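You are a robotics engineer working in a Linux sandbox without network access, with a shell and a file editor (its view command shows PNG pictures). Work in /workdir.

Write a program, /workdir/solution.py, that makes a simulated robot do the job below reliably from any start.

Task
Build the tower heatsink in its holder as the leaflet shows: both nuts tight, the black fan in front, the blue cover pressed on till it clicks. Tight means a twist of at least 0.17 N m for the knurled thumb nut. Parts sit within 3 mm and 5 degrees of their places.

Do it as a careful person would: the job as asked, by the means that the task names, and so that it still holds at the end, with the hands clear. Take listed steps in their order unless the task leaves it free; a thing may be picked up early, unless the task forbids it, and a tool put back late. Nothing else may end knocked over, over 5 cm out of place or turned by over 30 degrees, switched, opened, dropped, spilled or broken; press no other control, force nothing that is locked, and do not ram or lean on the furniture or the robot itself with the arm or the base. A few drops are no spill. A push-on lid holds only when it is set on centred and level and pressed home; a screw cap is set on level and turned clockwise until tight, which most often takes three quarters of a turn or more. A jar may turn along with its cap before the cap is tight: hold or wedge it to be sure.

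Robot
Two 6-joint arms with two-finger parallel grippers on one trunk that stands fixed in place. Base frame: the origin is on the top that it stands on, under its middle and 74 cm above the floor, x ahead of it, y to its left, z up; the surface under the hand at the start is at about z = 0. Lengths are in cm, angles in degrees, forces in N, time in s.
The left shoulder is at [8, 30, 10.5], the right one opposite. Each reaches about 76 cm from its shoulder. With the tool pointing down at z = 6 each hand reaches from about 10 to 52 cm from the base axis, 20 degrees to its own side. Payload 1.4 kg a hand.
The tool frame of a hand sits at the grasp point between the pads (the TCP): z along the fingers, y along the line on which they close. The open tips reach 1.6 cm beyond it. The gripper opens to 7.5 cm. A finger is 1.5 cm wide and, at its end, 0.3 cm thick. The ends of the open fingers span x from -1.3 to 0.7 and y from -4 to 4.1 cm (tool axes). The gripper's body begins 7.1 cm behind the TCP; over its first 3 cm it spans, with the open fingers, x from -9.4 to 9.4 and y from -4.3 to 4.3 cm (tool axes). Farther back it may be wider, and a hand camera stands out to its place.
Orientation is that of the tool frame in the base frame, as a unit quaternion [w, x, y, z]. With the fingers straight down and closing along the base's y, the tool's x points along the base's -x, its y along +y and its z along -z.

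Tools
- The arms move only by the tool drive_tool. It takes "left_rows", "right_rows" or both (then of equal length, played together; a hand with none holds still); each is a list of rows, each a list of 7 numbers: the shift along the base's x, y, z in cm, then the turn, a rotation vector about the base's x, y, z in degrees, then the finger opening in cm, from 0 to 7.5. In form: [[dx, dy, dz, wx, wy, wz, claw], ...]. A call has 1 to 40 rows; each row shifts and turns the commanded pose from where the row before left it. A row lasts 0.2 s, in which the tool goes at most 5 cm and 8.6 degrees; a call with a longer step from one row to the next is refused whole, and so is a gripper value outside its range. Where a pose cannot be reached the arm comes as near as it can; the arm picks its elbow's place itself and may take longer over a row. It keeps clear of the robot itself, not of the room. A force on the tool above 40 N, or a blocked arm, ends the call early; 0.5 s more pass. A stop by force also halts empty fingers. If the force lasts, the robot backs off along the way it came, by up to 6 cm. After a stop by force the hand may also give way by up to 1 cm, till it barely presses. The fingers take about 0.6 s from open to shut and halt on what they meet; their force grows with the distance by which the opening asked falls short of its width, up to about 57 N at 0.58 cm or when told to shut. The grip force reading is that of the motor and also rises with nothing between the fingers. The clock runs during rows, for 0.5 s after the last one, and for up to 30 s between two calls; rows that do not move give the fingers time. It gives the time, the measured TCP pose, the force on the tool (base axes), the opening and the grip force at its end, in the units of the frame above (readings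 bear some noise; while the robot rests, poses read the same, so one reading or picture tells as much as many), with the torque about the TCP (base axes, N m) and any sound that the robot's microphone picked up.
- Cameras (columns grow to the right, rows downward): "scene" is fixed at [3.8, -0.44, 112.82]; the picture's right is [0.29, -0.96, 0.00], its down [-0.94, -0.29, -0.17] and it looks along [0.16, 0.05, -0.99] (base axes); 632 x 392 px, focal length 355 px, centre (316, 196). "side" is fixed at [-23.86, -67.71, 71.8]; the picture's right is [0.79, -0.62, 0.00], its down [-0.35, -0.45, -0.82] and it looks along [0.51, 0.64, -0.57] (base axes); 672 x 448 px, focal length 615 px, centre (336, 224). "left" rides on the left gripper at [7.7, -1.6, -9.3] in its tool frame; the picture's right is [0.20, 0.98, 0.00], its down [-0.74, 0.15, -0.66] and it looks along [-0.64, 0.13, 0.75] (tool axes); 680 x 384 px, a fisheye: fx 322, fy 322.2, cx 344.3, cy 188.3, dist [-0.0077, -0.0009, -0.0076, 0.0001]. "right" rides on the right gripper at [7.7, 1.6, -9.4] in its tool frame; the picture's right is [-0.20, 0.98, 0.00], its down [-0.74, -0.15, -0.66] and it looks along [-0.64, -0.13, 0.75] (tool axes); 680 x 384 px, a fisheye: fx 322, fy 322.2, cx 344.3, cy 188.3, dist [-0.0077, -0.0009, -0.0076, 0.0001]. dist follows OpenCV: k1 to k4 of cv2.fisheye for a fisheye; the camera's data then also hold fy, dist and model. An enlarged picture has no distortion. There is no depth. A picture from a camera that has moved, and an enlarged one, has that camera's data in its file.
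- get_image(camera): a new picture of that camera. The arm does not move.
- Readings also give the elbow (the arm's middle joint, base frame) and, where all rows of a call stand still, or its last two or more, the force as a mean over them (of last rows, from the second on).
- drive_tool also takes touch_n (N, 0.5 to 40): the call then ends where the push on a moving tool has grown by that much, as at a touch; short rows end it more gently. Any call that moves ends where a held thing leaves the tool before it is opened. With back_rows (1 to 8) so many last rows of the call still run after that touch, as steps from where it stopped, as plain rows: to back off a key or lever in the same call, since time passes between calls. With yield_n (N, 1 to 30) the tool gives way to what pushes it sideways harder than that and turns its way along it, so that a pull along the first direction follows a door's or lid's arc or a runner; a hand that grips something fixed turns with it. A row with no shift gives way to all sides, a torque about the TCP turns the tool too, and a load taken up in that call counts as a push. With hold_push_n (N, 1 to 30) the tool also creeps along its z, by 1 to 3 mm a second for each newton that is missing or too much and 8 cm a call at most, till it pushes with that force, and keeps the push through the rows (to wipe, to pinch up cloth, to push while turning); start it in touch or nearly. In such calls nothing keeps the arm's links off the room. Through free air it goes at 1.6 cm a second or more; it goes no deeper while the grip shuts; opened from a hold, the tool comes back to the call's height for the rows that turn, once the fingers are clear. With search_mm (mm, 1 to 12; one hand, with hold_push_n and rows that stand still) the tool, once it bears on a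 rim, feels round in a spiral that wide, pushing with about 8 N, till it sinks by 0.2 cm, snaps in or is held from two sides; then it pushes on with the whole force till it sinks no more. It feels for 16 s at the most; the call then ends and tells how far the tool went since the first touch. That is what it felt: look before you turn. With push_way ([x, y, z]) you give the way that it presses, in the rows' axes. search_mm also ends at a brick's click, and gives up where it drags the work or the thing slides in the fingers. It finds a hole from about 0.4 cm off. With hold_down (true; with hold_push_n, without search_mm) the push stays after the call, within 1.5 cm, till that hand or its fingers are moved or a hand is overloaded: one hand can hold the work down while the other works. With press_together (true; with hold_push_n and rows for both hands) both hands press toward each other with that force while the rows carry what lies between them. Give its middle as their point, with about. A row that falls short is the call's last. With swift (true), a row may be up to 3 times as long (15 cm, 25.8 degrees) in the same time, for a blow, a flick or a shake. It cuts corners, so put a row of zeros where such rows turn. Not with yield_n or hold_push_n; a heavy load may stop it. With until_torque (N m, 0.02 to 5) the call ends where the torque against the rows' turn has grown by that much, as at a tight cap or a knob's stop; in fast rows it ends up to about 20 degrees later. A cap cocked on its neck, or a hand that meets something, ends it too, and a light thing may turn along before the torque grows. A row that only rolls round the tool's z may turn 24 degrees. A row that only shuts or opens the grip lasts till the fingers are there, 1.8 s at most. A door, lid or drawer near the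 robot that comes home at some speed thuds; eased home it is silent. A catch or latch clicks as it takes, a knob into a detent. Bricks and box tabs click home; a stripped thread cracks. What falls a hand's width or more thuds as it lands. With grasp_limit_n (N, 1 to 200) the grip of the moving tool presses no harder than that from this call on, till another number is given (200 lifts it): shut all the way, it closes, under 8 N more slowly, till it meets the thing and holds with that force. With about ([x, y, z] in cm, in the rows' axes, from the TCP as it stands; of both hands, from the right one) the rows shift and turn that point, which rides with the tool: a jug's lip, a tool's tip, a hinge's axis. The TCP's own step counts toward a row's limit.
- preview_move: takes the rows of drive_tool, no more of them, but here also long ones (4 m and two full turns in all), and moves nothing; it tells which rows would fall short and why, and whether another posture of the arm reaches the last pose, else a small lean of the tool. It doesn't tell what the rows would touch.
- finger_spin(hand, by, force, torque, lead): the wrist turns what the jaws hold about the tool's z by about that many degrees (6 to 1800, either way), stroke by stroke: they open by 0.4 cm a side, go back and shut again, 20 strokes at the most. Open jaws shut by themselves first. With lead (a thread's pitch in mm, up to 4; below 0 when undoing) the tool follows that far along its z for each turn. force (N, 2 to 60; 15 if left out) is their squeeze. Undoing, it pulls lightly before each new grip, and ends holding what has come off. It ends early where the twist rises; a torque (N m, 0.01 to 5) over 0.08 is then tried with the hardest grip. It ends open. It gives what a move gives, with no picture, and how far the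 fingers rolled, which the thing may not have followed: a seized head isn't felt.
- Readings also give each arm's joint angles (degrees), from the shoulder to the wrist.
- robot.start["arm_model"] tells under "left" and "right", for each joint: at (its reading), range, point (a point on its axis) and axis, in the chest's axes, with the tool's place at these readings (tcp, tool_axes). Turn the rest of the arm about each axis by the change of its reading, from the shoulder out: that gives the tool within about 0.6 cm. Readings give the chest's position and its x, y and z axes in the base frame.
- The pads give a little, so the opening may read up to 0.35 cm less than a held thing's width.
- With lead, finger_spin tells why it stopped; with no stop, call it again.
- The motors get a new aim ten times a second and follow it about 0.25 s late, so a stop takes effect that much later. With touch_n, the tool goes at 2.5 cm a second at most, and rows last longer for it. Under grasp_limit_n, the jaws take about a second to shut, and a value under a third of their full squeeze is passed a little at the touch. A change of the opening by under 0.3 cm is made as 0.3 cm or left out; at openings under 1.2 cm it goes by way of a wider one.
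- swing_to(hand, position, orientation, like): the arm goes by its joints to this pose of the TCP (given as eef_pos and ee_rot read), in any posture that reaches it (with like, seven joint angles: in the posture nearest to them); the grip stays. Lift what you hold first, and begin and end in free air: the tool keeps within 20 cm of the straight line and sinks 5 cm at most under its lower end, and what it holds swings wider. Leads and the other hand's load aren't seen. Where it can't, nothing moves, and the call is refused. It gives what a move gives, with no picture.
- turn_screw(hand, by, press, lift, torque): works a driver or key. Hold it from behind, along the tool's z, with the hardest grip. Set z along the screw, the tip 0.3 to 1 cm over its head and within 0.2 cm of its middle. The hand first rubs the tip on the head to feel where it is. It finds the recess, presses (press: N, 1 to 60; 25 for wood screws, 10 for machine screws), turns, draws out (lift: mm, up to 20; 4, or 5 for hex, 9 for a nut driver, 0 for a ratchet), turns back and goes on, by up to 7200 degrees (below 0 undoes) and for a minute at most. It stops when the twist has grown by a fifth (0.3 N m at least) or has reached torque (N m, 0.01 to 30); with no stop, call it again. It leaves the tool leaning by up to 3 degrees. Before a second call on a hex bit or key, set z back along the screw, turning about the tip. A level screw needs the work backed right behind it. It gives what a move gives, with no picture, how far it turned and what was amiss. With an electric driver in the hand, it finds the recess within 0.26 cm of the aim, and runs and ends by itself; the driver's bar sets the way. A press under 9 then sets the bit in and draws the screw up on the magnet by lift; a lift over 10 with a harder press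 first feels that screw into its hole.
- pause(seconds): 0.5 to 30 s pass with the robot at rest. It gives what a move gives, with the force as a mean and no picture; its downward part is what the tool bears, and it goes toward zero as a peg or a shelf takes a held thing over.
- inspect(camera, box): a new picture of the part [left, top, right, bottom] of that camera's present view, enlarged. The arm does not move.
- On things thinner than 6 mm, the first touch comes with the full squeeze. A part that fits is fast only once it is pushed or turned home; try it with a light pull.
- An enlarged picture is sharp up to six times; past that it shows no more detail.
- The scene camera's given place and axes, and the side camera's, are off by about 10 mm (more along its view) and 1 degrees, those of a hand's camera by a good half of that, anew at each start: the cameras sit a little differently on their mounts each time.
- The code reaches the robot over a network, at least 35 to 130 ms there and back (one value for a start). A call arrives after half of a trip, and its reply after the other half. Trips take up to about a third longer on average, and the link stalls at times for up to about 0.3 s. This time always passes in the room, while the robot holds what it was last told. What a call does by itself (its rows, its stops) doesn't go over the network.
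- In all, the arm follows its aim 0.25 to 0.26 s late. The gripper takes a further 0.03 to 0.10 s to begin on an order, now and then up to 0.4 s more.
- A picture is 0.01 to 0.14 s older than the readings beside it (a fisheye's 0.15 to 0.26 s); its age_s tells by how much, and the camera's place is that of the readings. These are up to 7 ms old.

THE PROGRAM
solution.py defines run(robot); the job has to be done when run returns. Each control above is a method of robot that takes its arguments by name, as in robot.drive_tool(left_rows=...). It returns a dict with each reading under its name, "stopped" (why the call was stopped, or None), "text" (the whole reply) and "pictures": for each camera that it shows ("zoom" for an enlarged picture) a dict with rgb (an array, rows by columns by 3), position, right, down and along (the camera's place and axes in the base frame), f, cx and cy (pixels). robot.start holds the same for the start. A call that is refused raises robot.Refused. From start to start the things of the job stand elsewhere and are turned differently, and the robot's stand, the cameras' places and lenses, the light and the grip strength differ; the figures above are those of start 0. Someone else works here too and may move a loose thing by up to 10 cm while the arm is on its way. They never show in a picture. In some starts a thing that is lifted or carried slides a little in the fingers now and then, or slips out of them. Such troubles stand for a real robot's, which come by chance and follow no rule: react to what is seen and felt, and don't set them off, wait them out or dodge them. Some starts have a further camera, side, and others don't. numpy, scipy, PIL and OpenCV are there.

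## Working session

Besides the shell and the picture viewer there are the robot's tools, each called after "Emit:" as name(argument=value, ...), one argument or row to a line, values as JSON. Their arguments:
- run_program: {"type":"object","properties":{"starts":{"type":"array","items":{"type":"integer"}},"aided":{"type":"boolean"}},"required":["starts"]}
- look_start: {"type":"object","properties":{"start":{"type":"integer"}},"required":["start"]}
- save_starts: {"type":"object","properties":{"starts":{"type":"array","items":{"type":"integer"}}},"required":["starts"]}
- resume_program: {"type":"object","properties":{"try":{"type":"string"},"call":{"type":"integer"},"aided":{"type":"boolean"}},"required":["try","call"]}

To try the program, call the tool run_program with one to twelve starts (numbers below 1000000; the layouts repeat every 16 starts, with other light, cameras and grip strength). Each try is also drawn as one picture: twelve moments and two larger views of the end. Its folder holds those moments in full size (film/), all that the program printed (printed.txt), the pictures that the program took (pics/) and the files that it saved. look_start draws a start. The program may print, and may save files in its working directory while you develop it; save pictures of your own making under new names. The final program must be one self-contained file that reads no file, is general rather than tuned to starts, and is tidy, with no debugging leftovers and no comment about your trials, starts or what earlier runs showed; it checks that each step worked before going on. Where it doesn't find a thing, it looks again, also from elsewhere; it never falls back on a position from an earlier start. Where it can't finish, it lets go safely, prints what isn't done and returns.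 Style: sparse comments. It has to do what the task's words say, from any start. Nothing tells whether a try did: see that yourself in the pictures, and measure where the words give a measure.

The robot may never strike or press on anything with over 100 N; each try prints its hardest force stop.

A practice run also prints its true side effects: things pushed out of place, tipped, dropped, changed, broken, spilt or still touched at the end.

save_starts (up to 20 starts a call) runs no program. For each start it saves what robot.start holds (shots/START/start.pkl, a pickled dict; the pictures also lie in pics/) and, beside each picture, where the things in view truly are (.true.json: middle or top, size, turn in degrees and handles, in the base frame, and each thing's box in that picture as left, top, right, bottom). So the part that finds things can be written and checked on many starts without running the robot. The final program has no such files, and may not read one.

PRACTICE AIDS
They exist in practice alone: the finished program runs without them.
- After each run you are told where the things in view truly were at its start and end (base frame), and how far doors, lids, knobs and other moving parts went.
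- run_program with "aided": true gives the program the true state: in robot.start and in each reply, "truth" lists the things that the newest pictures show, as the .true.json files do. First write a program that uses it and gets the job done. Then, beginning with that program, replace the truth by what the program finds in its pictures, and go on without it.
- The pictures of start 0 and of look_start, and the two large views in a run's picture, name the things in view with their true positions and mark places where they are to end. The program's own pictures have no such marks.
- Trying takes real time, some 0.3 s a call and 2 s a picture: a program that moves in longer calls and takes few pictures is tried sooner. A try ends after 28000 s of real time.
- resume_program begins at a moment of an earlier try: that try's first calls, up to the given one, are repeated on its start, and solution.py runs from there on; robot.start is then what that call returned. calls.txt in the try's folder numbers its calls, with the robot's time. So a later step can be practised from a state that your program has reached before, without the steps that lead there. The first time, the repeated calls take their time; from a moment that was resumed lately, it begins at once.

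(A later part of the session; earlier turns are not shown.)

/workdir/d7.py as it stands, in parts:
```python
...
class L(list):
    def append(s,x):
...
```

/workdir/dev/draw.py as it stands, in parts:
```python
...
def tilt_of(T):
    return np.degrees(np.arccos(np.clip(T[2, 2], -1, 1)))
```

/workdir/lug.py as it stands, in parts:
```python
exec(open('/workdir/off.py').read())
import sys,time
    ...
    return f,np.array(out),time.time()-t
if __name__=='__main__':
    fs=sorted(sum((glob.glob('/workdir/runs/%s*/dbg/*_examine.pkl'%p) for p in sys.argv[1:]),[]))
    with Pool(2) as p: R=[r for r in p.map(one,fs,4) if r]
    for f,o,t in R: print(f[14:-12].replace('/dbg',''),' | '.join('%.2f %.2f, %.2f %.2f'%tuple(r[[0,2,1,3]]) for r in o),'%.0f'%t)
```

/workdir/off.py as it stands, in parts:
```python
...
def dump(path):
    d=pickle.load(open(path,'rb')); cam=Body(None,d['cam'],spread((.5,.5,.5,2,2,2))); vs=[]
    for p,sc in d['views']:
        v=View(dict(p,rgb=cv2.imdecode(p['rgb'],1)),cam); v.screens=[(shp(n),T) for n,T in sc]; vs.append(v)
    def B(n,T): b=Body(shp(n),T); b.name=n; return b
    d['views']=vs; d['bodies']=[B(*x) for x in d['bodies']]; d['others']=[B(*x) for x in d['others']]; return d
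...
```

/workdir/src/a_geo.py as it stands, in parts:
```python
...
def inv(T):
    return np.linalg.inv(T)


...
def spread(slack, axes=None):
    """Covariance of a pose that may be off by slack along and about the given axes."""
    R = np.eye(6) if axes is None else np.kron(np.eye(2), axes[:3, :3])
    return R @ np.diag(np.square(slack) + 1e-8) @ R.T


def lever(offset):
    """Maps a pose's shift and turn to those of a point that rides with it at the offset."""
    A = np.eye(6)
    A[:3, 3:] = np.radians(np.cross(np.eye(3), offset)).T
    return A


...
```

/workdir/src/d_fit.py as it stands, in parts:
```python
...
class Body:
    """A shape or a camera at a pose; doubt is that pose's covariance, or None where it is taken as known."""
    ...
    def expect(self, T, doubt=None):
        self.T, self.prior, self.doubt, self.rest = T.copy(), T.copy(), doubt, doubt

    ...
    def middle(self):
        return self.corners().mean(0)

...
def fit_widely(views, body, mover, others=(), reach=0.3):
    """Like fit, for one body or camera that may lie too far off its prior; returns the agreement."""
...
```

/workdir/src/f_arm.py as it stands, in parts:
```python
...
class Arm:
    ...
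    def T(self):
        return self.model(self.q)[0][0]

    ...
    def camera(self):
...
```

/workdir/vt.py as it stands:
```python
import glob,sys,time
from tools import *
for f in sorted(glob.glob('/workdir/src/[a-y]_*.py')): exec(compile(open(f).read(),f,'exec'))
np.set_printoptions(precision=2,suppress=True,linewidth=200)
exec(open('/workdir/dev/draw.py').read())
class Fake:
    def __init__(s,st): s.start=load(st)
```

```bash
cd /workdir; cat src/a_geo.py | sed -n 1,115p; sed -n 1,336p src/f_arm.py
```

```text
"""Builds the tower heatsink. Lengths are in cm, angles in degrees, poses are 4x4 matrices."""
import copy
import functools
import itertools

import cv2
import numpy as np
from scipy.ndimage import minimum_filter1d
from scipy.spatial.transform import Rotation

X, Y, Z = np.eye(3)


# ---------------------------------------------------------------- poses

def pose(p=(0, 0, 0), turn=(0, 0, 0)):
    T = np.eye(4)
    T[:3, :3] = cv2.Rodrigues(np.radians(np.asarray(turn, float)))[0]
    T[:3, 3] = p
    return T


def flat(x, y, z=0.0, yaw=0.0):
    return pose((x, y, z), (0, 0, yaw))


def inv(T):
    return np.linalg.inv(T)


def carry(T, P):
    P = np.asarray(P, float) @ T[..., :3, :3].swapaxes(-1, -2)
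    return P + (T[:3, 3] if T.ndim == 2 else T[:, None, :3, 3])


def turn_of(R):
    return Rotation.from_matrix(R[..., :3, :3]).as_rotvec(degrees=True)


def gap(A, B):
    """Shift and turn, in world axes, that take pose B to pose A."""
    turn = turn_of(A[..., :3, :3] @ B[..., :3, :3].swapaxes(-1, -2))
    return np.concatenate([A[..., :3, 3] - B[..., :3, 3], turn], -1)


def nudge(T, d):
    d = np.array(d, float)
    out = np.broadcast_to(T, np.broadcast_shapes(T.shape, d.shape[:-1] + (4, 4))).copy()
    out[..., :3, :3] = Rotation.from_rotvec(d[..., 3:], degrees=True).as_matrix() @ out[..., :3, :3]
    out[..., :3, 3] += d[..., :3]
    return out


def raised(T, height):
    return pose((0, 0, height)) @ T


def swivelled(T, point, turn):
    return pose(point, turn) @ pose(-np.asarray(point)) @ T


def tool_at(p, yaw=0.0, pitch=0.0):
    """Fingers down with the camera toward -x, leant by pitch toward the camera, then turned by yaw."""
    return flat(*p, yaw) @ pose(turn=(0, -pitch, 0)) @ np.diag([-1.0, 1, -1, 1])


def spread(slack, axes=None):
    """Covariance of a pose that may be off by slack along and about the given axes."""
    R = np.eye(6) if axes is None else np.kron(np.eye(2), axes[:3, :3])
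    return R @ np.diag(np.square(slack) + 1e-8) @ R.T


def lever(offset):
    """Maps a pose's shift and turn to those of a point that rides with it at the offset."""
    A = np.eye(6)
    A[:3, 3:] = np.radians(np.cross(np.eye(3), offset)).T
    return A


def yaw_of(T):
    return np.degrees(np.arctan2(T[1, 0] - T[0, 1], T[0, 0] + T[1, 1]))


def wrap(angle, period=360):
    return (angle + period / 2) % period - period / 2


def norm(v):
    return np.linalg.norm(v, axis=-1)


def unit(v):
    v = np.asarray(v, float)
    return v / (norm(v)[..., None] + 1e-12)


def across(axis):
    a = unit(np.cross(axis, X if abs(axis[0]) < 0.8 else Y))
    return a, np.cross(axis, a)


def spiral(k):
    return np.sqrt(k) * np.array([np.cos(2.4 * k), np.sin(2.4 * k)])


def tiles(low, high, size):
    """The middles of tiles of at most this size that fill a rectangle."""
    return itertools.product(*(np.linspace(a, b, 2 * int((b - a) / size + 1) + 1)[1::2] for a, b in zip(low, high)))


def lattice(x, y, z, n=5):
    axes = [np.linspace(*span, n) if np.ndim(span) else [span] for span in (x, y, z)]
    return np.array(list(itertools.product(*axes)))



# ---------------------------------------------------------------- an arm

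class Trouble(Exception):
    """A step can't go on as planned."""


class Dropped(Trouble):
    """The held part has left the fingers."""


class Lost(Exception):
    """There is no use in trying again."""


# How far an arm may be off its readings: joint zeros, sag, foot, tool, and a part that holds only nearby.
ERRORS = np.r_[2, 1.5, 1.5, 3, 3, 3, 0.7, 0.7, 0.7, 2.5, 2.5, 0.15, 0.5, 0.7, 1.5,
               0.1, 0.1, 0.1, 0.15, 0.15, 0.15, 0.06, 0.06, 0.06, 0.15, 0.15, 0.15]
NEARBY = slice(21, 27)
MOUNT = (0.45, 0.45, 0.9, 0.4, 0.4, 0.4)
JITTER = spread((0.03, 0.03, 0.03, 0.1, 0.1, 0.1))
OPEN, ROOM = 7.5, 3.0
FOLDED, SWEEP = np.array([-10, 100, 76]), np.array([1.5, 1.5, 1, 0.6, 0.5, 0.4])


class Arm:
    """Moves a hand in the room's frame, and learns from its camera how the readings differ from the truth."""

    def __init__(self, robot, side, obstacles, stand):
        self.robot, self.side, self.obstacles, self.stand = robot, side, obstacles, stand
        self.chain = Chain(robot.start, side)
        self.errors, self.doubt = np.zeros(len(ERRORS)), np.diag(ERRORS ** 2)
        self.claw, self.other, self.snapped = OPEN, None, False
        self.held = self.grasp = self.grip = self.first_grip = None
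        self.take_in(robot.start)
        self.learnt_at = self.aim = self.q
        self.mount = inv(self.read) @ View(robot.start["pictures"][side]).told

    def take_in(self, reply):
        w, *v = reply[self.side + "_ee_rot"]
        self.read = pose(reply[self.side + "_eef_pos"], Rotation.from_quat([*v, w]).as_rotvec(degrees=True))
        self.q = self.chain.solve(self.read[None], np.array(reply[self.side + "_joint angles"])[JOINTS])[0][0]
        self.opening = reply[self.side + "_opening"]
        self.torque = np.array(reply[self.side + "_ft_torque"])
        self.force = np.array(reply.get(self.side + "_mean force", reply[self.side + "_wrist_force"]))  # dev

    # -------- the model

    def model(self, q):
        """True tool poses for motor angles, their slopes against the errors, and the joints' places."""
        T, points, axes = self.chain.forward(np.add(q, self.errors[:6]))
        n, tcp, R = len(T), T[:, None, :3, 3], T[:, :3, :3]
        joints = np.concatenate([np.radians(np.cross(axes, tcp - points)), axes], 2).swapaxes(1, 2)
        weight = (np.cross(carry(T, [(-3, 0, -9)]) - points, -Z) * axes).sum(2) / [1, 30, 30, 15, 1, 1]
        foot, tool = np.tile(np.eye(6), (n, 1, 1)), np.zeros((n, 6, 6))
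        foot[:, :3, 3:] = np.radians(np.cross(np.eye(3), tcp - points[:, :1])).swapaxes(1, 2)
        tool[:, :3, :3] = tool[:, 3:, 3:] = R
        slopes = np.concatenate([joints, (joints * weight[:, None])[:, :, 1:4], foot, tool,
                                 np.broadcast_to(np.eye(6), (n, 6, 6))], 2)
        return nudge(T, slopes[:, :, 6:] @ self.errors[6:]), slopes, points + self.errors[9:12]

    @property
    def T(self):
        return self.model(self.q)[0][0]

    @property
    def load(self):
        return self.T @ self.grip

    def solve(self, T, seed=None):
        """Motor angles for true poses, and the degrees they keep from their limits (below 0: out of reach)."""
        T = np.reshape(T, (-1, 4, 4))
        q = self.chain.guess(T) if seed is None else np.broadcast_to(seed, (len(T), 6))
        for _ in range(3):
            rest = self.model(q)[1][:, :, 6:] @ self.errors[6:]
            q, reached = self.chain.solve(nudge(T, -rest), q + self.errors[:6])
            q = q - self.errors[:6]
        return q, np.where(reached, self.chain.room(q), -99)

    # -------- the camera

    def fit_mount(self):
        """Finds where the camera truly sits, from the fingers at two openings."""
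        camera, shots = Body(None, self.mount, spread(MOUNT, self.mount)), []
        for opening in (OPEN, 2.5):
            self.jaws(opening)
            view = View(self.robot.get_image(camera=self.side)["pictures"][self.side], camera)
            shots.append(([view], Body(make_fingers(round(self.opening, 2)), np.eye(4))))
        self.jaws(OPEN)
        share = fit_widely(*shots[0], camera, reach=0.5)
        camera.expect(camera.T, camera.rest + spread((0.05, 0.05, 0.05, 0.1, 0.1, 0.1)))
        fit(*shots[1][:1], [shots[1][1]], 0.15)
        if min(share, agreement(*shots[1])) < 0.55:
            return False
        self.mount = camera.T
        return True

    def camera(self):
        fade = np.exp(-norm(self.q - self.learnt_at) / 40)
        self.learnt_at = self.q
        self.errors[NEARBY] *= fade
        self.doubt[NEARBY] *= fade
        self.doubt[:, NEARBY] *= fade
        self.doubt[NEARBY, NEARBY] += np.diag(ERRORS[NEARBY] ** 2) * (1 - fade ** 2)
        (T,), (slopes,), _ = self.model(self.q)
        A = lever(T[:3, :3] @ self.mount[:3, 3])
        self.slopes = A @ slopes
        return Body(None, T @ self.mount, self.slopes @ self.doubt @ self.slopes.T + A @ JITTER @ A.T)

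    def learn(self, camera):
        gain = self.doubt @ self.slopes.T @ np.linalg.inv(camera.doubt)
        self.errors += gain @ gap(camera.T, camera.prior)
        self.doubt -= gain @ (camera.doubt - camera.rest) @ gain.T

    def look(self):
        view = View(self.robot.get_image(camera=self.side)["pictures"][self.side])
        view.camera, view.screens = self.camera(), [(make_fingers(round(self.opening, 1)), inv(self.mount))]
        return [view]

    def zoom(self, views, points):
        """Adds an enlarged view of the points."""
        wide = views[0]
        u = np.clip(wide.project(points), 0, wide.size)
        half = np.clip(np.ptp(u, axis=0).max() / 2 + 12, 70, wide.size[1] / 2)
        middle = np.clip((u.min(0) + u.max(0)) / 2, half, wide.size - half)
        box = [int(v) for v in (*(middle - half), *(middle + half))]
        views.append(View(self.robot.inspect(camera=self.side, box=box)["pictures"]["zoom"], wide.camera))
        views[-1].screens = wide.screens

    # -------- keeping clear

    def balls(self, q, opening=None):
        T, _, points = self.model(q)
        balls = hand_balls(round(self.opening if opening is None else opening, 1), round(self.mount[1, 3], 1))
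        if self.held:
            balls = np.vstack([balls, carry(self.grip, self.held.shape.skin) @ np.eye(3, 4)])
        links = [points[:, k] + share * (points[:, k + 1] - points[:, k])
                 for k, shares in ((3, (1,)), (2, (1, 0.75, 0.5, 0.25)), (1, (1, 0.75, 0.5))) for share in shares]
        radii = np.r_[balls[:, 3], 4.5, 4.5, 5, 6, 6, 5, 5, 5]
        return np.concatenate([carry(T, balls[:, :3]), np.stack(links, 1)], 1), radii

    def outline(self):
        (T,), _, (points,) = self.model(self.q)
        shape = Shape(2.0)
        for a, b in itertools.pairwise([*points[1:4], points[5], *carry(T, [(-3, 0, -10), (11, 0, -11)])]):
            shape.rod(a, b, 3.5)
        shape.rod(*carry(T, [(-4, 0, -12), (-2, 0, -1)]), 6)
        along = unit(points[3] - points[2])
        shape.rod(points[2] - 4 * along, points[2] + 9 * along, 6)
        return shape.done()

    def clearance(self, q, opening=None, spare=(), other=True):
        """For each posture, the distance of the arm and its load from all else, up to 3 cm."""
        P, radii = self.balls(q, opening)
        gaps = [norm(P[:, :-8] - P[:, k, None]) - radii[:-8] - radii[k] for k in (-3, -2, -1)]
        P, radii = P[:, :-2], radii[:-2]
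        gaps += [body.gaps(P, radii) for body in self.obstacles() if body is not self.held and body not in spare]
        if other:
            (centres,), sizes = self.other.balls(self.other.q)
            keep = (sizes > 0) | (np.arange(len(sizes)) % 6 == 0)
            gaps += [norm(P - centre) - radii - size - 1 for centre, size in zip(centres[keep], sizes[keep])
                     if norm(P[:, 0] - centre).min() < 25 or size > 4]
        return np.minimum(np.min([g.min(1) for g in gaps], 0), 3)

    def allows(self, q, opening):
        """Asks the robot whether it would go to a posture; it refuses those that come too near to itself."""
        row = [*gap(self.chain.forward(q)[0][0], self.read).round(3).tolist(), float(opening)]
        return "no clear posture" not in self.robot.preview_move(**{self.side + "_rows": [row]})["text"]

    def between(self, a, b, pace):
        """Postures from a to b, at most pace cm and twice as many degrees apart."""
        steps = np.diff(self.chain.forward(np.linspace(a, b, 9))[0], axis=0)
        length = max(norm(steps[:, :3, 3]).max(), np.degrees(norm(steps[:, :3, :3]).max()) / 2)
        return np.linspace(a, b, int(8 * length / pace) + 2)[1:]

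    def way_out(self, q):
        """A posture near q that has more room, on a way that is no tighter than q itself."""
        T, start = self.model(q)[0][0], self.clearance(q)[0]
        if start > 1.8:
            return q
        ways = unit([-T[:3, 2], *(way for way in lattice((-1, 1), (-1, 1), (0, 2), 3) if way.any())])
        far, room = self.solve([pose(9 * way) @ T for way in ways], q)
        postures = np.linspace(q, np.where(room[:, None] > -99, far, q), 19, axis=1)
        clear = self.clearance(postures.reshape(-1, 6)).reshape(len(ways), -1)
        clear = np.minimum(clear, self.chain.room(postures) + start)
        dip = np.minimum(np.minimum.accumulate(clear, 1) - min(start, 1.0), 0)
        merit = np.minimum(clear, 2.3) + 6 * dip - 0.03 * np.arange(19)
        return postures.reshape(-1, 6)[merit.argmax()]

    def route(self, start, goal, margin=2.2):
        """Postures on a free way between two others; near its ends the way may be as tight as they are."""
        places, slack = self.model([start, goal])[0], self.clearance([start, goal])

        def blocked(q):
            away = np.stack([gap(self.model(q)[0], T) for T in places], 1)
            need = 0.75 * slack - 0.1 + 0.1 * margin * (norm(away[..., :3]) + norm(away[..., 3:]) / 6)
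            return (self.clearance(q) < np.minimum(need.min(1), margin)).any()

        def free(a, b):
            q = self.between(a, b, 1.2)
            return not any(blocked(q[k::4]) for k in range(min(len(q), 4)))

        def fold(q, share=1.0):
            return q + share * np.r_[0, FOLDED - q[1:4], 0, 0]

        def nearest(tree, q):
            return min(tree, key=lambda path: norm((path[-1] - q) * SWEEP))

        def straighten(path):
            k = next(k for k in range(len(path) - 1, 0, -1) if k == 1 or free(path[0], path[k]))
            return [path[k]] + (straighten(path[k:]) if k + 1 < len(path) else [])

        if free(start, goal):
            return [goal]
        for stop in (fold(q, k) for k in (0.1, 0.2, 0.4, 0.7) for q in ((start + goal) / 2, start, goal)):
            if free(stop, goal) and free(start, stop):
                return [stop, goal]
        trees, chance = ([[start]], [[goal]]), np.random.default_rng(0)
        for k, order in itertools.product(range(100), SIDES):
            here, there = trees[::order]
            target = fold(here[0][0], chance.random()) + chance.normal(size=6) * 20
            path = nearest(here, target)
            aside = path[-1] + unit(target - path[-1]) * chance.uniform(5, 20) * (k > 0)
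            for stop in (aside, fold(aside, 0.3), fold(aside)):
                if self.chain.room(stop) < min(ROOM, self.chain.room(path[-1])) or not free(path[-1], stop):
                    break
                path, rest = [*path, stop], nearest(there, stop)
                here.append(path)
                if free(stop, rest[-1]):
                    note('rrt', k, margin)
                    return straighten((path + rest[::-1])[::order])
        if margin > 0.7:
            return self.route(start, goal, margin / 1.8)
        raise Trouble(f"the {self.side} arm finds no free way")

    # -------- moving

    def drive(self, steps, claws=None, **options):
        """Plays steps of the commanded pose; tells why they were stopped, if they were."""
        parts = np.maximum(norm(steps[:, :3]) / 4.9, norm(steps[:, 3:]) / 8.5).astype(int) + 1
        rows = np.c_[steps / parts[:, None], np.broadcast_to(self.claw if claws is None else claws, len(steps))]
        rows = np.repeat(rows, parts, 0).tolist()
        for k in range(0, len(rows), 40):
            reply = self.robot.drive_tool(**{self.side + "_rows": rows[k:k + 40]}, **options)
            self.claw = rows[k:k + 40][-1][6]
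            self.snapped |= "snap" in str(reply.get("heard"))
            self.take_in(reply)
            if self.held and self.opening < max(self.grasp.width - 1, 0.12):
                self.aim = self.q
                raise Dropped(f"the {self.held.name} slipped out of the fingers")
            if reply["stopped"] or "out of reach" in reply["text"]:
                return reply["stopped"] or "out of reach"
        return None

    def follow(self, q, claws=None, **options):
        T = self.chain.forward(np.vstack([self.aim, q, q[-1], q[-1]]))[0]
        claws = None if claws is None else np.r_[claws, claws[-1], claws[-1]]
        stopped = self.drive(gap(T[1:], T[:-1]).round(6), claws, **options)
        self.aim = self.q if stopped else q[-1]
        return stopped

    def travel(self, stops):
        """Moves through postures, the slower the tighter it is."""
        q = np.vstack([self.between(a, b, 0.5) for a, b in zip([self.aim, *stops], stops)])
        clear = minimum_filter1d(self.clearance(q), 7)
        clock = np.cumsum(0.5 / np.clip(1.3 * clear, 0.6, 2.5 if self.held else 3.8))
        ticks = np.linspace(0, clock[-1], int(clock[-1]) + 2)[1:]
        if self.follow(np.transpose([np.interp(ticks, clock, angles) for angles in q.T])):
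            raise Trouble(f"the {self.side} arm met something on its way")
        if abs(self.aim - self.q).max() > 3:
            self.jaws(self.claw)

    def swing(self, goal):
        direct = self.between(self.q, goal, 0.5)
        if len(direct) < 30 and self.clearance(direct).min() > min(*self.clearance([self.q, goal]), 1.5) - 0.1:
            return self.travel([goal])
        leave, enter = self.way_out(self.q), self.way_out(goal)
        stops = [leave, *self.route(leave, enter)]
        if self.clearance(goal)[0] > 1.0:
            return self.travel([*stops, goal])
        self.travel(stops)
        self.settle(self.model(enter)[0][0], 0.2, 2)
        return self.travel([goal])

    def go(self, T, within=0.15):
        (q,), (room,) = self.solve(T)
        if room < -1:
            raise Trouble(f"the {self.side} arm can't reach its goal")
        note('goal', self.clearance(q, spare=[self.stand], other=False)[0])
        if self.clearance(q, spare=[self.stand], other=False)[0] < -0.6:
            raise Trouble(f"the {self.side} arm has no room at its goal")
        self.swing(q)
        self.settle(T, within)
        if norm(gap(T, self.T)[:3]) > within + 0.7:
            self.aim = self.q
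            self.line(raised(self.T @ pose(-Z), 2))
            raise Trouble(f"the {self.side} arm is held up")

    def line(self, T, pace=1.0, **options):
        now = self.model(self.aim)[0][0]
        way = gap(T, now)
        count = int(max(norm(way[:3]), norm(way[3:]) / 3) / pace) + 1
        q, room = self.solve(nudge(now, np.linspace(0, way, count + 1)[1:]), self.q)
        if room.min() < -5:
            raise Trouble(f"the {self.side} arm can't reach its goal")
        return self.follow(q, **options)

    def settle(self, T, within=0.1, tries=5):
        """The arm comes to rest a little off its aim, by chance, so small misses are mended only in part."""
        if norm(gap(T, self.model(self.aim)[0][0])) > 0.03:
            self.line(T)
        before = np.inf
        for _ in range(tries):
            miss = gap(T, self.T) * [1, 1, 0.6, 0.12, 0.12, 0.12]
            size = max(norm(miss[:3]), norm(miss[3:]))
            if size < within or size > max(0.8 * before, 0.22):
                return
            before = size
            self.aim = self.aim + np.clip(2.5 * size, 0.4, 0.9) * (self.q - self.aim)
            self.line(T)

    def alight(self, T, within=0.1):
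        """Brings the load to T from above; the joints' friction then stays as it is on the way further down."""
        before = np.inf
        for k in range(4):
            if k:
                self.aim = self.aim + 0.7 * (self.q - self.aim)
            self.line(raised(T, 0.5) @ inv(self.grip), 0.3)
            self.line(T @ inv(self.grip), 0.2)
            size = norm(gap(T, self.load)[:3] * [1, 1, 0.6])
            if size < within or size > max(0.8 * before, 0.22):
                return
            before = size

    def jaws(self, opening, **options):
        self.drive(np.zeros((2, 6)), opening, **options)
```

```bash
cd /workdir; cat > cl.py <<'EOF'
exec(open('/workdir/off.py').read())
import sys,time
from multiprocessing import Pool
def load(f):
    d=dump(f); vs=d['views']; c0=vs[0].camera
    if len(vs)==4:
        c1=Body(None,c0.T@inv(vs[0].told)@vs[1].told); vs[1].camera=vs[3].camera=c1
    return d
def one(f):
    d=load(f); vs=d['views']; b=d['bodies'][0]
    if len(vs)<4: return None
    row=[]; t=time.time()
    for v in vs[2:]:
        v.camera.doubt=None
        g=Body(b.shape,b.T); A=lever(b.T[:3,3]-g.middle()); g.expect(b.T,A@spread((.3,.3,.3,1.5,1.5,1.5))@A.T)
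        row.append(fit_widely([v],g,g,d['others']))
    n=int(os.path.basename(f)[:4]); L=[l for l in open(os.path.dirname(f)+'/../log.txt') if l.startswith('%d examine'%n)]
    return f,b.name,row,b.middle(),tilt_of(b.T),L[0].split(' ',2)[2].strip()[:32] if L else ''
if __name__=='__main__':
    fs=sorted(sum((glob.glob('/workdir/runs/%s*/dbg/*_examine.pkl'%p) for p in sys.argv[1:]),[]))
    with Pool(2) as p: R=[r for r in p.map(one,fs,4) if r]
    for f,n,r,m,t,l in sorted(R,key=lambda r:np.mean(r[2])): print(f[14:-12].replace('/dbg',''),'%.2f %.2f'%tuple(r),m.round(0),'%.0f'%t,l)
EOF
OMP_NUM_THREADS=1 python3 cl.py 05 06 | cut -c1-110; OMP_NUM_THREADS=1 python3 lug.py 05 06
```

```text
061_start49/0272 0.00 0.00 [  5. -73.   3.] 90 pack 2:0.20 0:0.16 0:0.16 0:0.14
064_start61/0063 0.01 0.01 [ 20. -48.   1.] 180 bar
059_start1/0207 0.01 0.01 [28.  1.  1.] 180 bar
064_start64/0793 0.02 0.02 [17. 20.  4.] 0 black fan 2:0.24 1:0.22 0:0.21 1
064_start64/0739 0.05 0.07 [14.  4.  4.] 0 black fan 3:0.19 1:0.13 3:0.12 1
059_start6/0450 0.19 0.04 [ 38. -16.   3.] 90 pack 1:0.28 1:0.27 1:0.24 2:0.15
064_start61/0080 0.24 0.03 [43. 23.  1.] 167 bar 2:0.73 0:0.62 0:0.52 1:0.50 
061_start49/0264 0.03 0.26 [43. 15.  3.] 90 pack 0:0.33 0:0.30 2:0.27 1:0.21
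064_start64/0770 0.32 0.07 [12. -1.  2.] 90 black fan 1:0.44 1:0.44 1:0.44 1
059_start51/0332 0.28 0.17 [ 52. -14.   1.] 90 nut 1:0.50 1:0.48 1:0.48 1:0.47 
059_start51/0314 0.24 0.24 [ 52. -14.   1.] 90 nut 1:0.52 1:0.51 1:0.50 1:0.50 
059_start51/0300 0.29 0.19 [ 30. -11.   2.] 90 nut 1:0.44 1:0.44 1:0.40 1:0.40 
059_start6/0246 0.31 0.22 [ 31. -11.   2.] 90 nut 1:0.42 1:0.37 1:0.33 2:0.31 
059_start49/0236 0.22 0.31 [38. 21.  1.] 163 bar 2:0.58 2:0.51 2:0.51 2:0.51 
062_start58/0211 0.53 0.03 [40. 19.  1.] 2 bar 0:0.57 2:0.52 2:0.52 2:0.52 
064_start64/0717 0.48 0.17 [26. 10.  2.] 90 black fan 1:0.50 1:0.49 1:0.49 1
059_start51/0675 0.47 0.23 [ 28. -24.   2.] 90 black fan 1:0.63 1:0.63 1:0.62 1
059_start49/0216 0.39 0.41 [  8. -70.   1.] 180 bar 2:0.46 2:0.46 2:0.46 2:0.46 
062_start58/0232 0.40 0.41 [40. 19.  1.] 4 bar 0:0.49 2:0.49 1:0.49 0:0.47 
064_start64/0674 0.35 0.47 [15. -3.  4.] 173 black fan 3:0.49 3:0.43 0:0.36 3
064_start63/0077 0.51 0.31 [18.  4.  2.] 0 base 0:0.68 0:0.64 2:0.45 2:0.43
059_start6/0944 0.48 0.35 [55. -6.  1.] 155 cover 3:0.68 3:0.65 3:0.65 3:0.6
059_start51/0703 0.37 0.48 [ 17. -13.   4.] 0 black fan 0:0.61 0:0.57 3:0.54 3
060_start6/0958 0.32 0.55 [55. -6.  1.] 33 cover 3:0.69 3:0.68 2:0.68 0:0.6
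064_start64/0756 0.48 0.39 [11. -1.  2.] 90 black fan 1:0.57 1:0.57 1:0.55 1
064_start65/0055 0.42 0.45 [ 47. -20.   4.] 0 black fan 0:0.59 0:0.56 3:0.51 3
059_start6/0339 0.65 0.22 [ 31. -12.   2.] 94 nut 1:0.45 1:0.44 1:0.42 1:0.41 
060_start6/0972 0.29 0.59 [54. -6.  2.] 148 cover 0:0.61 3:0.58 3:0.58 3:0.5
059_start51/0320 0.61 0.27 [ 30. -11.   2.] 94 nut 1:0.43 1:0.41 1:0.40 1:0.36 
064_start65/0069 0.41 0.47 [ 47. -20.   4.] 0 black fan 0:0.61 0:0.59 0:0.57 0
059_start51/0757 0.42 0.47 [18. -9.  4.] 0 black fan 0:0.59 0:0.56 3:0.54 3
062_start58/0225 0.63 0.30 [ 9. -1.  1.] 0 bar 0:0.69 2:0.68 2:0.68 2:0.68 
064_start64/0639 0.52 0.41 [ 34. -14.   2.] 98 black fan 2:0.58 2:0.58 2:0.43 2
061_start49/0324 0.54 0.39 [24.  7.  1.] 90 nut 1:0.72 1:0.72 1:0.70 1:0.70 
064_start64/0653 0.51 0.43 [ 34. -14.   2.] 98 black fan 2:0.57 2:0.57 2:0.44 2
059_start51/0731 0.46 0.48 [ 14. -13.   2.] 90 black fan 1:0.63 1:0.63 1:0.60 1
059_start6/0874 0.51 0.48 [ 18. -12.   4.] 0 black fan 0:0.60 0:0.56 3:0.56 3
059_start51/0539 0.62 0.37 [20. -4.  2.] 90 white fan 1:0.72 1:0.72 1:0.70 1
064_start63/0091 0.51 0.50 [18.  4.  2.] 0 base 0:0.68 0:0.55 2:0.45 2:0.44
064_start62/0218 0.70 0.31 [27. 21.  1.] 0 bar 0:0.79 0:0.75 2:0.72 2:0.65 
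062_start59/0063 0.52 0.53 [ 52. -37.   5.] 1 white fan 3:0.67 0:0.67 0:0.65 3
064_start62/0250 0.70 0.36 [27. 22.  1.] 0 bar 0:0.81 0:0.76 2:0.68 2:0.68 
059_start51/0563 0.51 0.55 [23.  4.  4.] 0 white fan 0:0.72 0:0.69 3:0.69 3
061_start49/0330 0.53 0.54 [43.  8.  1.] 0 cover 0:0.84 3:0.82 3:0.82 3:0.8
063_start56/0785 0.66 0.44 [14.  1.  4.] 0 white fan 0:0.73 3:0.70 3:0.63 0
059_start6/0851 0.57 0.53 [ 23. -23.   2.] 90 black fan 1:0.61 1:0.61 1:0.58 1
059_start6/0837 0.60 0.53 [ 22. -23.   2.] 90 black fan 1:0.62 1:0.62 1:0.58 1
061_start49/0360 0.62 0.52 [43.  8.  1.] 0 cover 0:0.83 0:0.80 3:0.78 3:0.7
059_start51/0885 0.61 0.56 [28.  4.  1.] 0 cover 0:0.83 3:0.80 3:0.80 3:0.8
059_start1/0606 0.63 0.55 [25. 17.  4.] 0 white fan 0:0.73 0:0.71 3:0.70 3
063_start56/0697 0.59 0.59 [21. -9.  2.] 90 white fan 1:0.65 1:0.65 1:0.64 1
062_start56/0616 0.61 0.59 [ 47. -39.   2.] 90 white fan 2:0.77 2:0.77 2:0.77 2
063_start56/0724 0.58 0.62 [27.  7.  4.] 173 white fan 3:0.69 0:0.67 0:0.56 3
059_start6/0353 0.59 0.60 [ 54. -15.   1.] 23 nut 0:0.78 0:0.67 1:0.64 1:0.63 
063_start56/0603 0.63 0.58 [ 47. -39.   2.] 90 white fan 2:0.77 2:0.77 2:0.76 2
059_start6/0767 0.71 0.51 [14. -3.  4.] 0 white fan 0:0.80 0:0.77 3:0.75 3
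059_start1/0221 0.61 0.62 [21. 11.  1.] 1 bar 0:0.74 0:0.73 2:0.69 2:0.69 
059_start51/0405 0.88 0.37 [23. -5.  1.] 0 pack 0:0.89 0:0.85 2:0.60 2:0.55
059_start1/0380 0.62 0.63 [27.  3.  1.] 0 nut 0:0.90 0:0.85 2:0.78 2:0.78 
064_start63/0255 0.61 0.65 [18. 16.  1.] 0 bar 0:0.78 0:0.75 2:0.69 2:0.60 
059_start6/0260 0.64 0.63 [36.  3.  1.] 0 nut 0:0.90 0:0.87 2:0.80 2:0.80 
061_start49/0293 0.64 0.64 [22.  7.  1.] 0 nut 0:0.89 0:0.86 2:0.76 2:0.76 
059_start1/0584 0.63 0.67 [22. 10.  2.] 90 white fan 1:0.71 1:0.71 1:0.69 1
059_start49/0230 0.63 0.69 [33. -1.  0.] 165 bar 2:0.65 2:0.65 2:0.65 2:0.65 
059_start1/0741 0.76 0.59 [22.  1.  1.] 0 cover 0:0.80 0:0.79 3:0.76 3:0.7
059_start1/0563 0.70 0.66 [ 46. -24.   2.] 90 white fan 1:0.73 1:0.73 1:0.70 1
059_start6/0720 0.74 0.64 [ 52. -40.   2.] 90 white fan 1:0.76 1:0.76 1:0.75 1
059_start6/0743 0.72 0.66 [21. -3.  2.] 90 white fan 1:0.70 1:0.70 1:0.67 1
063_start56/0758 0.71 0.67 [24.  4.  2.] 90 white fan 1:0.73 1:0.73 1:0.71 1
060_start6/1001 0.73 0.69 [56. -5.  2.] 141 cover 2:0.65 2:0.65 3:0.63 2:0.6
059_start51/0592 0.73 0.69 [15.  2.  2.] 90 white fan 2:0.73 2:0.72 2:0.70 2
061_start49/0200 0.80 0.74 [33. -0.  1.] 15 bar 0:0.73 2:0.71 2:0.69 2:0.69 
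061_start49/0186 0.79 0.76 [33. -0.  1.] 15 bar 0:0.70 2:0.68 2:0.66 2:0.66 
059_start6/0529 0.85 0.89 [ 31. -22.   1.] 6 pack 0:0.82 0:0.71 2:0.61 2:0.61
062_start54/0538 0.91 0.85 [20.  1.  1.] 0 pack 0:0.88 0:0.84 2:0.47 2:0.44
059_start6/0464 0.88 0.88 [ 22. -13.   1.] 0 pack 0:0.86 0:0.82 2:0.45 2:0.41
059_start6/0593 0.91 0.86 [ 35. -40.   1.] 0 pack 0:0.87 0:0.84 2:0.47 2:0.47
059_start6/0655 0.89 0.89 [ 25. -50.   1.] 0 pack 0:0.85 0:0.82 2:0.54 2:0.45
059_start51/0487 0.92 0.86 [ 31. -42.   1.] 0 pack 0:0.87 0:0.84 2:0.45 2:0.44
061_start49/0242 0.89 0.89 [ 16. -11.   1.] 1 pack 0:0.86 0:0.84 2:0.52 2:0.46
061_start49/0286 0.91 0.88 [ 17. -10.   1.] 1 pack 0:0.86 0:0.83 2:0.47 1:0.45
059_start1/0563 0.70 0.66, 0.62 0.55 | 0.68 0.63, 0.03 0.02 | 0.39 0.32, 0.07 0.04 | 0.38 0.33, 0.06 0.18 4
059_start1/0584 0.63 0.67, 0.63 0.48 | 0.60 0.60, 0.02 0.00 | 0.34 0.26, 0.01 0.02 | 0.34 0.24, 0.05 0.07 2
059_start1/0606 0.63 0.55, 0.22 0.23 | 0.60 0.52, 0.06 0.04 | 0.28 0.23, 0.20 0.09 | 0.28 0.24, 0.10 0.09 3
059_start51/0539 0.62 0.37, 0.58 0.21 | 0.58 0.31, 0.00 0.03 | 0.31 0.32, 0.04 0.04 | 0.30 0.27, 0.05 0.42 4
059_start51/0563 0.51 0.55, 0.08 0.26 | 0.51 0.46, 0.62 0.01 | 0.25 0.13, 0.01 0.07 | 0.28 0.13, 0.00 0.07 3
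059_start51/0592 0.73 0.69, 0.00 0.00 | 0.72 0.58, 0.52 0.00 | 0.42 0.34, 0.00 0.36 | 0.41 0.34, 0.02 0.00 1
059_start51/0675 0.47 0.23, 0.00 0.00 | 0.45 0.23, 0.00 0.09 | 0.21 0.11, 0.02 0.07 | 0.22 0.14, 0.13 0.03 4
059_start51/0703 0.37 0.48, 0.16 0.43 | 0.33 0.47, 0.02 0.03 | 0.20 0.23, 0.02 0.48 | 0.20 0.27, 0.17 0.15 3
059_start51/0731 0.46 0.48, 0.29 0.22 | 0.44 0.46, 0.03 0.11 | 0.17 0.22, 0.00 0.27 | 0.17 0.20, 0.06 0.00 4
059_start51/0757 0.42 0.47, 0.11 0.42 | 0.38 0.46, 0.02 0.06 | 0.20 0.28, 0.03 0.58 | 0.21 0.25, 0.19 0.14 4
059_start6/0720 0.74 0.64, 0.62 0.49 | 0.71 0.63, 0.12 0.23 | 0.40 0.37, 0.12 0.33 | 0.39 0.35, 0.04 0.23 2
059_start6/0743 0.72 0.66, 0.00 0.34 | 0.62 0.61, 0.00 0.00 | 0.34 0.37, 0.00 0.15 | 0.30 0.36, 0.01 0.21 2
059_start6/0767 0.71 0.51, 0.18 0.52 | 0.67 0.52, 0.00 0.32 | 0.37 0.24, 0.25 0.00 | 0.41 0.22, 0.00 0.01 1
059_start6/0837 0.60 0.53, 0.64 0.33 | 0.54 0.49, 0.00 0.00 | 0.26 0.22, 0.02 0.05 | 0.27 0.22, 0.00 0.00 4
059_start6/0851 0.57 0.53, 0.69 0.35 | 0.53 0.50, 0.08 0.00 | 0.22 0.23, 0.03 0.05 | 0.22 0.23, 0.02 0.00 4
059_start6/0874 0.51 0.48, 0.37 0.15 | 0.46 0.45, 0.00 0.06 | 0.30 0.24, 0.08 0.04 | 0.32 0.25, 0.00 0.03 3
062_start56/0616 0.61 0.59, 0.14 0.00 | 0.56 0.54, 0.01 0.04 | 0.44 0.45, 0.00 0.26 | 0.43 0.45, 0.11 0.01 2
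062_start59/0063 0.52 0.53, 0.28 0.27 | 0.50 0.50, 0.04 0.01 | 0.26 0.28, 0.29 0.20 | 0.26 0.28, 0.09 0.02 2
063_start56/0603 0.63 0.58, 0.19 0.00 | 0.58 0.55, 0.01 0.03 | 0.45 0.45, 0.00 0.17 | 0.45 0.46, 0.09 0.03 2
063_start56/0697 0.59 0.59, 0.00 0.05 | 0.63 0.62, 0.64 0.43 | 0.29 0.30, 0.17 0.13 | 0.29 0.30, 0.29 0.07 4
063_start56/0724 0.58 0.62, 0.53 0.48 | 0.57 0.60, 0.04 0.04 | 0.36 0.33, 0.12 0.23 | 0.37 0.32, 0.11 0.07 4
063_start56/0758 0.71 0.67, 0.00 0.34 | 0.64 0.63, 0.00 0.02 | 0.32 0.34, 0.14 0.21 | 0.33 0.36, 0.08 0.13 3
063_start56/0785 0.66 0.44, 0.08 0.03 | 0.62 0.43, 0.00 0.26 | 0.29 0.22, 0.01 0.00 | 0.37 0.19, 0.00 0.14 1
064_start64/0639 0.52 0.41, 0.02 0.03 | 0.54 0.45, 0.65 0.00 | 0.40 0.29, 0.00 0.02 | 0.42 0.30, 0.00 0.00 4
064_start64/0653 0.51 0.43, 0.01 0.04 | 0.53 0.47, 0.61 0.00 | 0.41 0.31, 0.00 0.02 | 0.43 0.32, 0.00 0.01 4
064_start64/0674 0.35 0.47, 0.20 0.14 | 0.35 0.42, 0.00 0.11 | 0.14 0.16, 0.02 0.02 | 0.15 0.14, 0.27 0.10 4
064_start64/0717 0.48 0.12, 0.00 0.07 | 0.50 0.16, 0.00 0.00 | 0.20 0.08, 0.00 0.21 | 0.25 0.07, 0.01 0.00 4
064_start64/0739 0.05 0.07, 0.09 0.00 | 0.05 0.07, 0.00 0.00 | 0.03 0.10, 0.00 0.00 | 0.03 0.10, 0.00 0.00 3
064_start64/0756 0.48 0.39, 0.00 0.07 | 0.50 0.41, 0.60 0.66 | 0.24 0.19, 0.07 0.08 | 0.24 0.14, 0.04 0.11 2
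064_start64/0770 0.32 0.07, 0.56 0.00 | 0.29 0.07, 0.00 0.01 | 0.17 0.06, 0.15 0.02 | 0.18 0.07, 0.04 0.01 2
064_start64/0793 0.02 0.02, 0.00 0.00 | 0.01 0.02, 0.00 0.01 | 0.03 0.02, 0.00 0.01 | 0.03 0.02, 0.01 0.00 2
064_start65/0055 0.42 0.45, 0.25 0.29 | 0.40 0.42, 0.07 0.03 | 0.23 0.18, 0.14 0.07 | 0.23 0.17, 0.14 0.02 3
064_start65/0069 0.41 0.47, 0.22 0.29 | 0.40 0.45, 0.07 0.03 | 0.23 0.20, 0.09 0.07 | 0.23 0.18, 0.18 0.01 3
```

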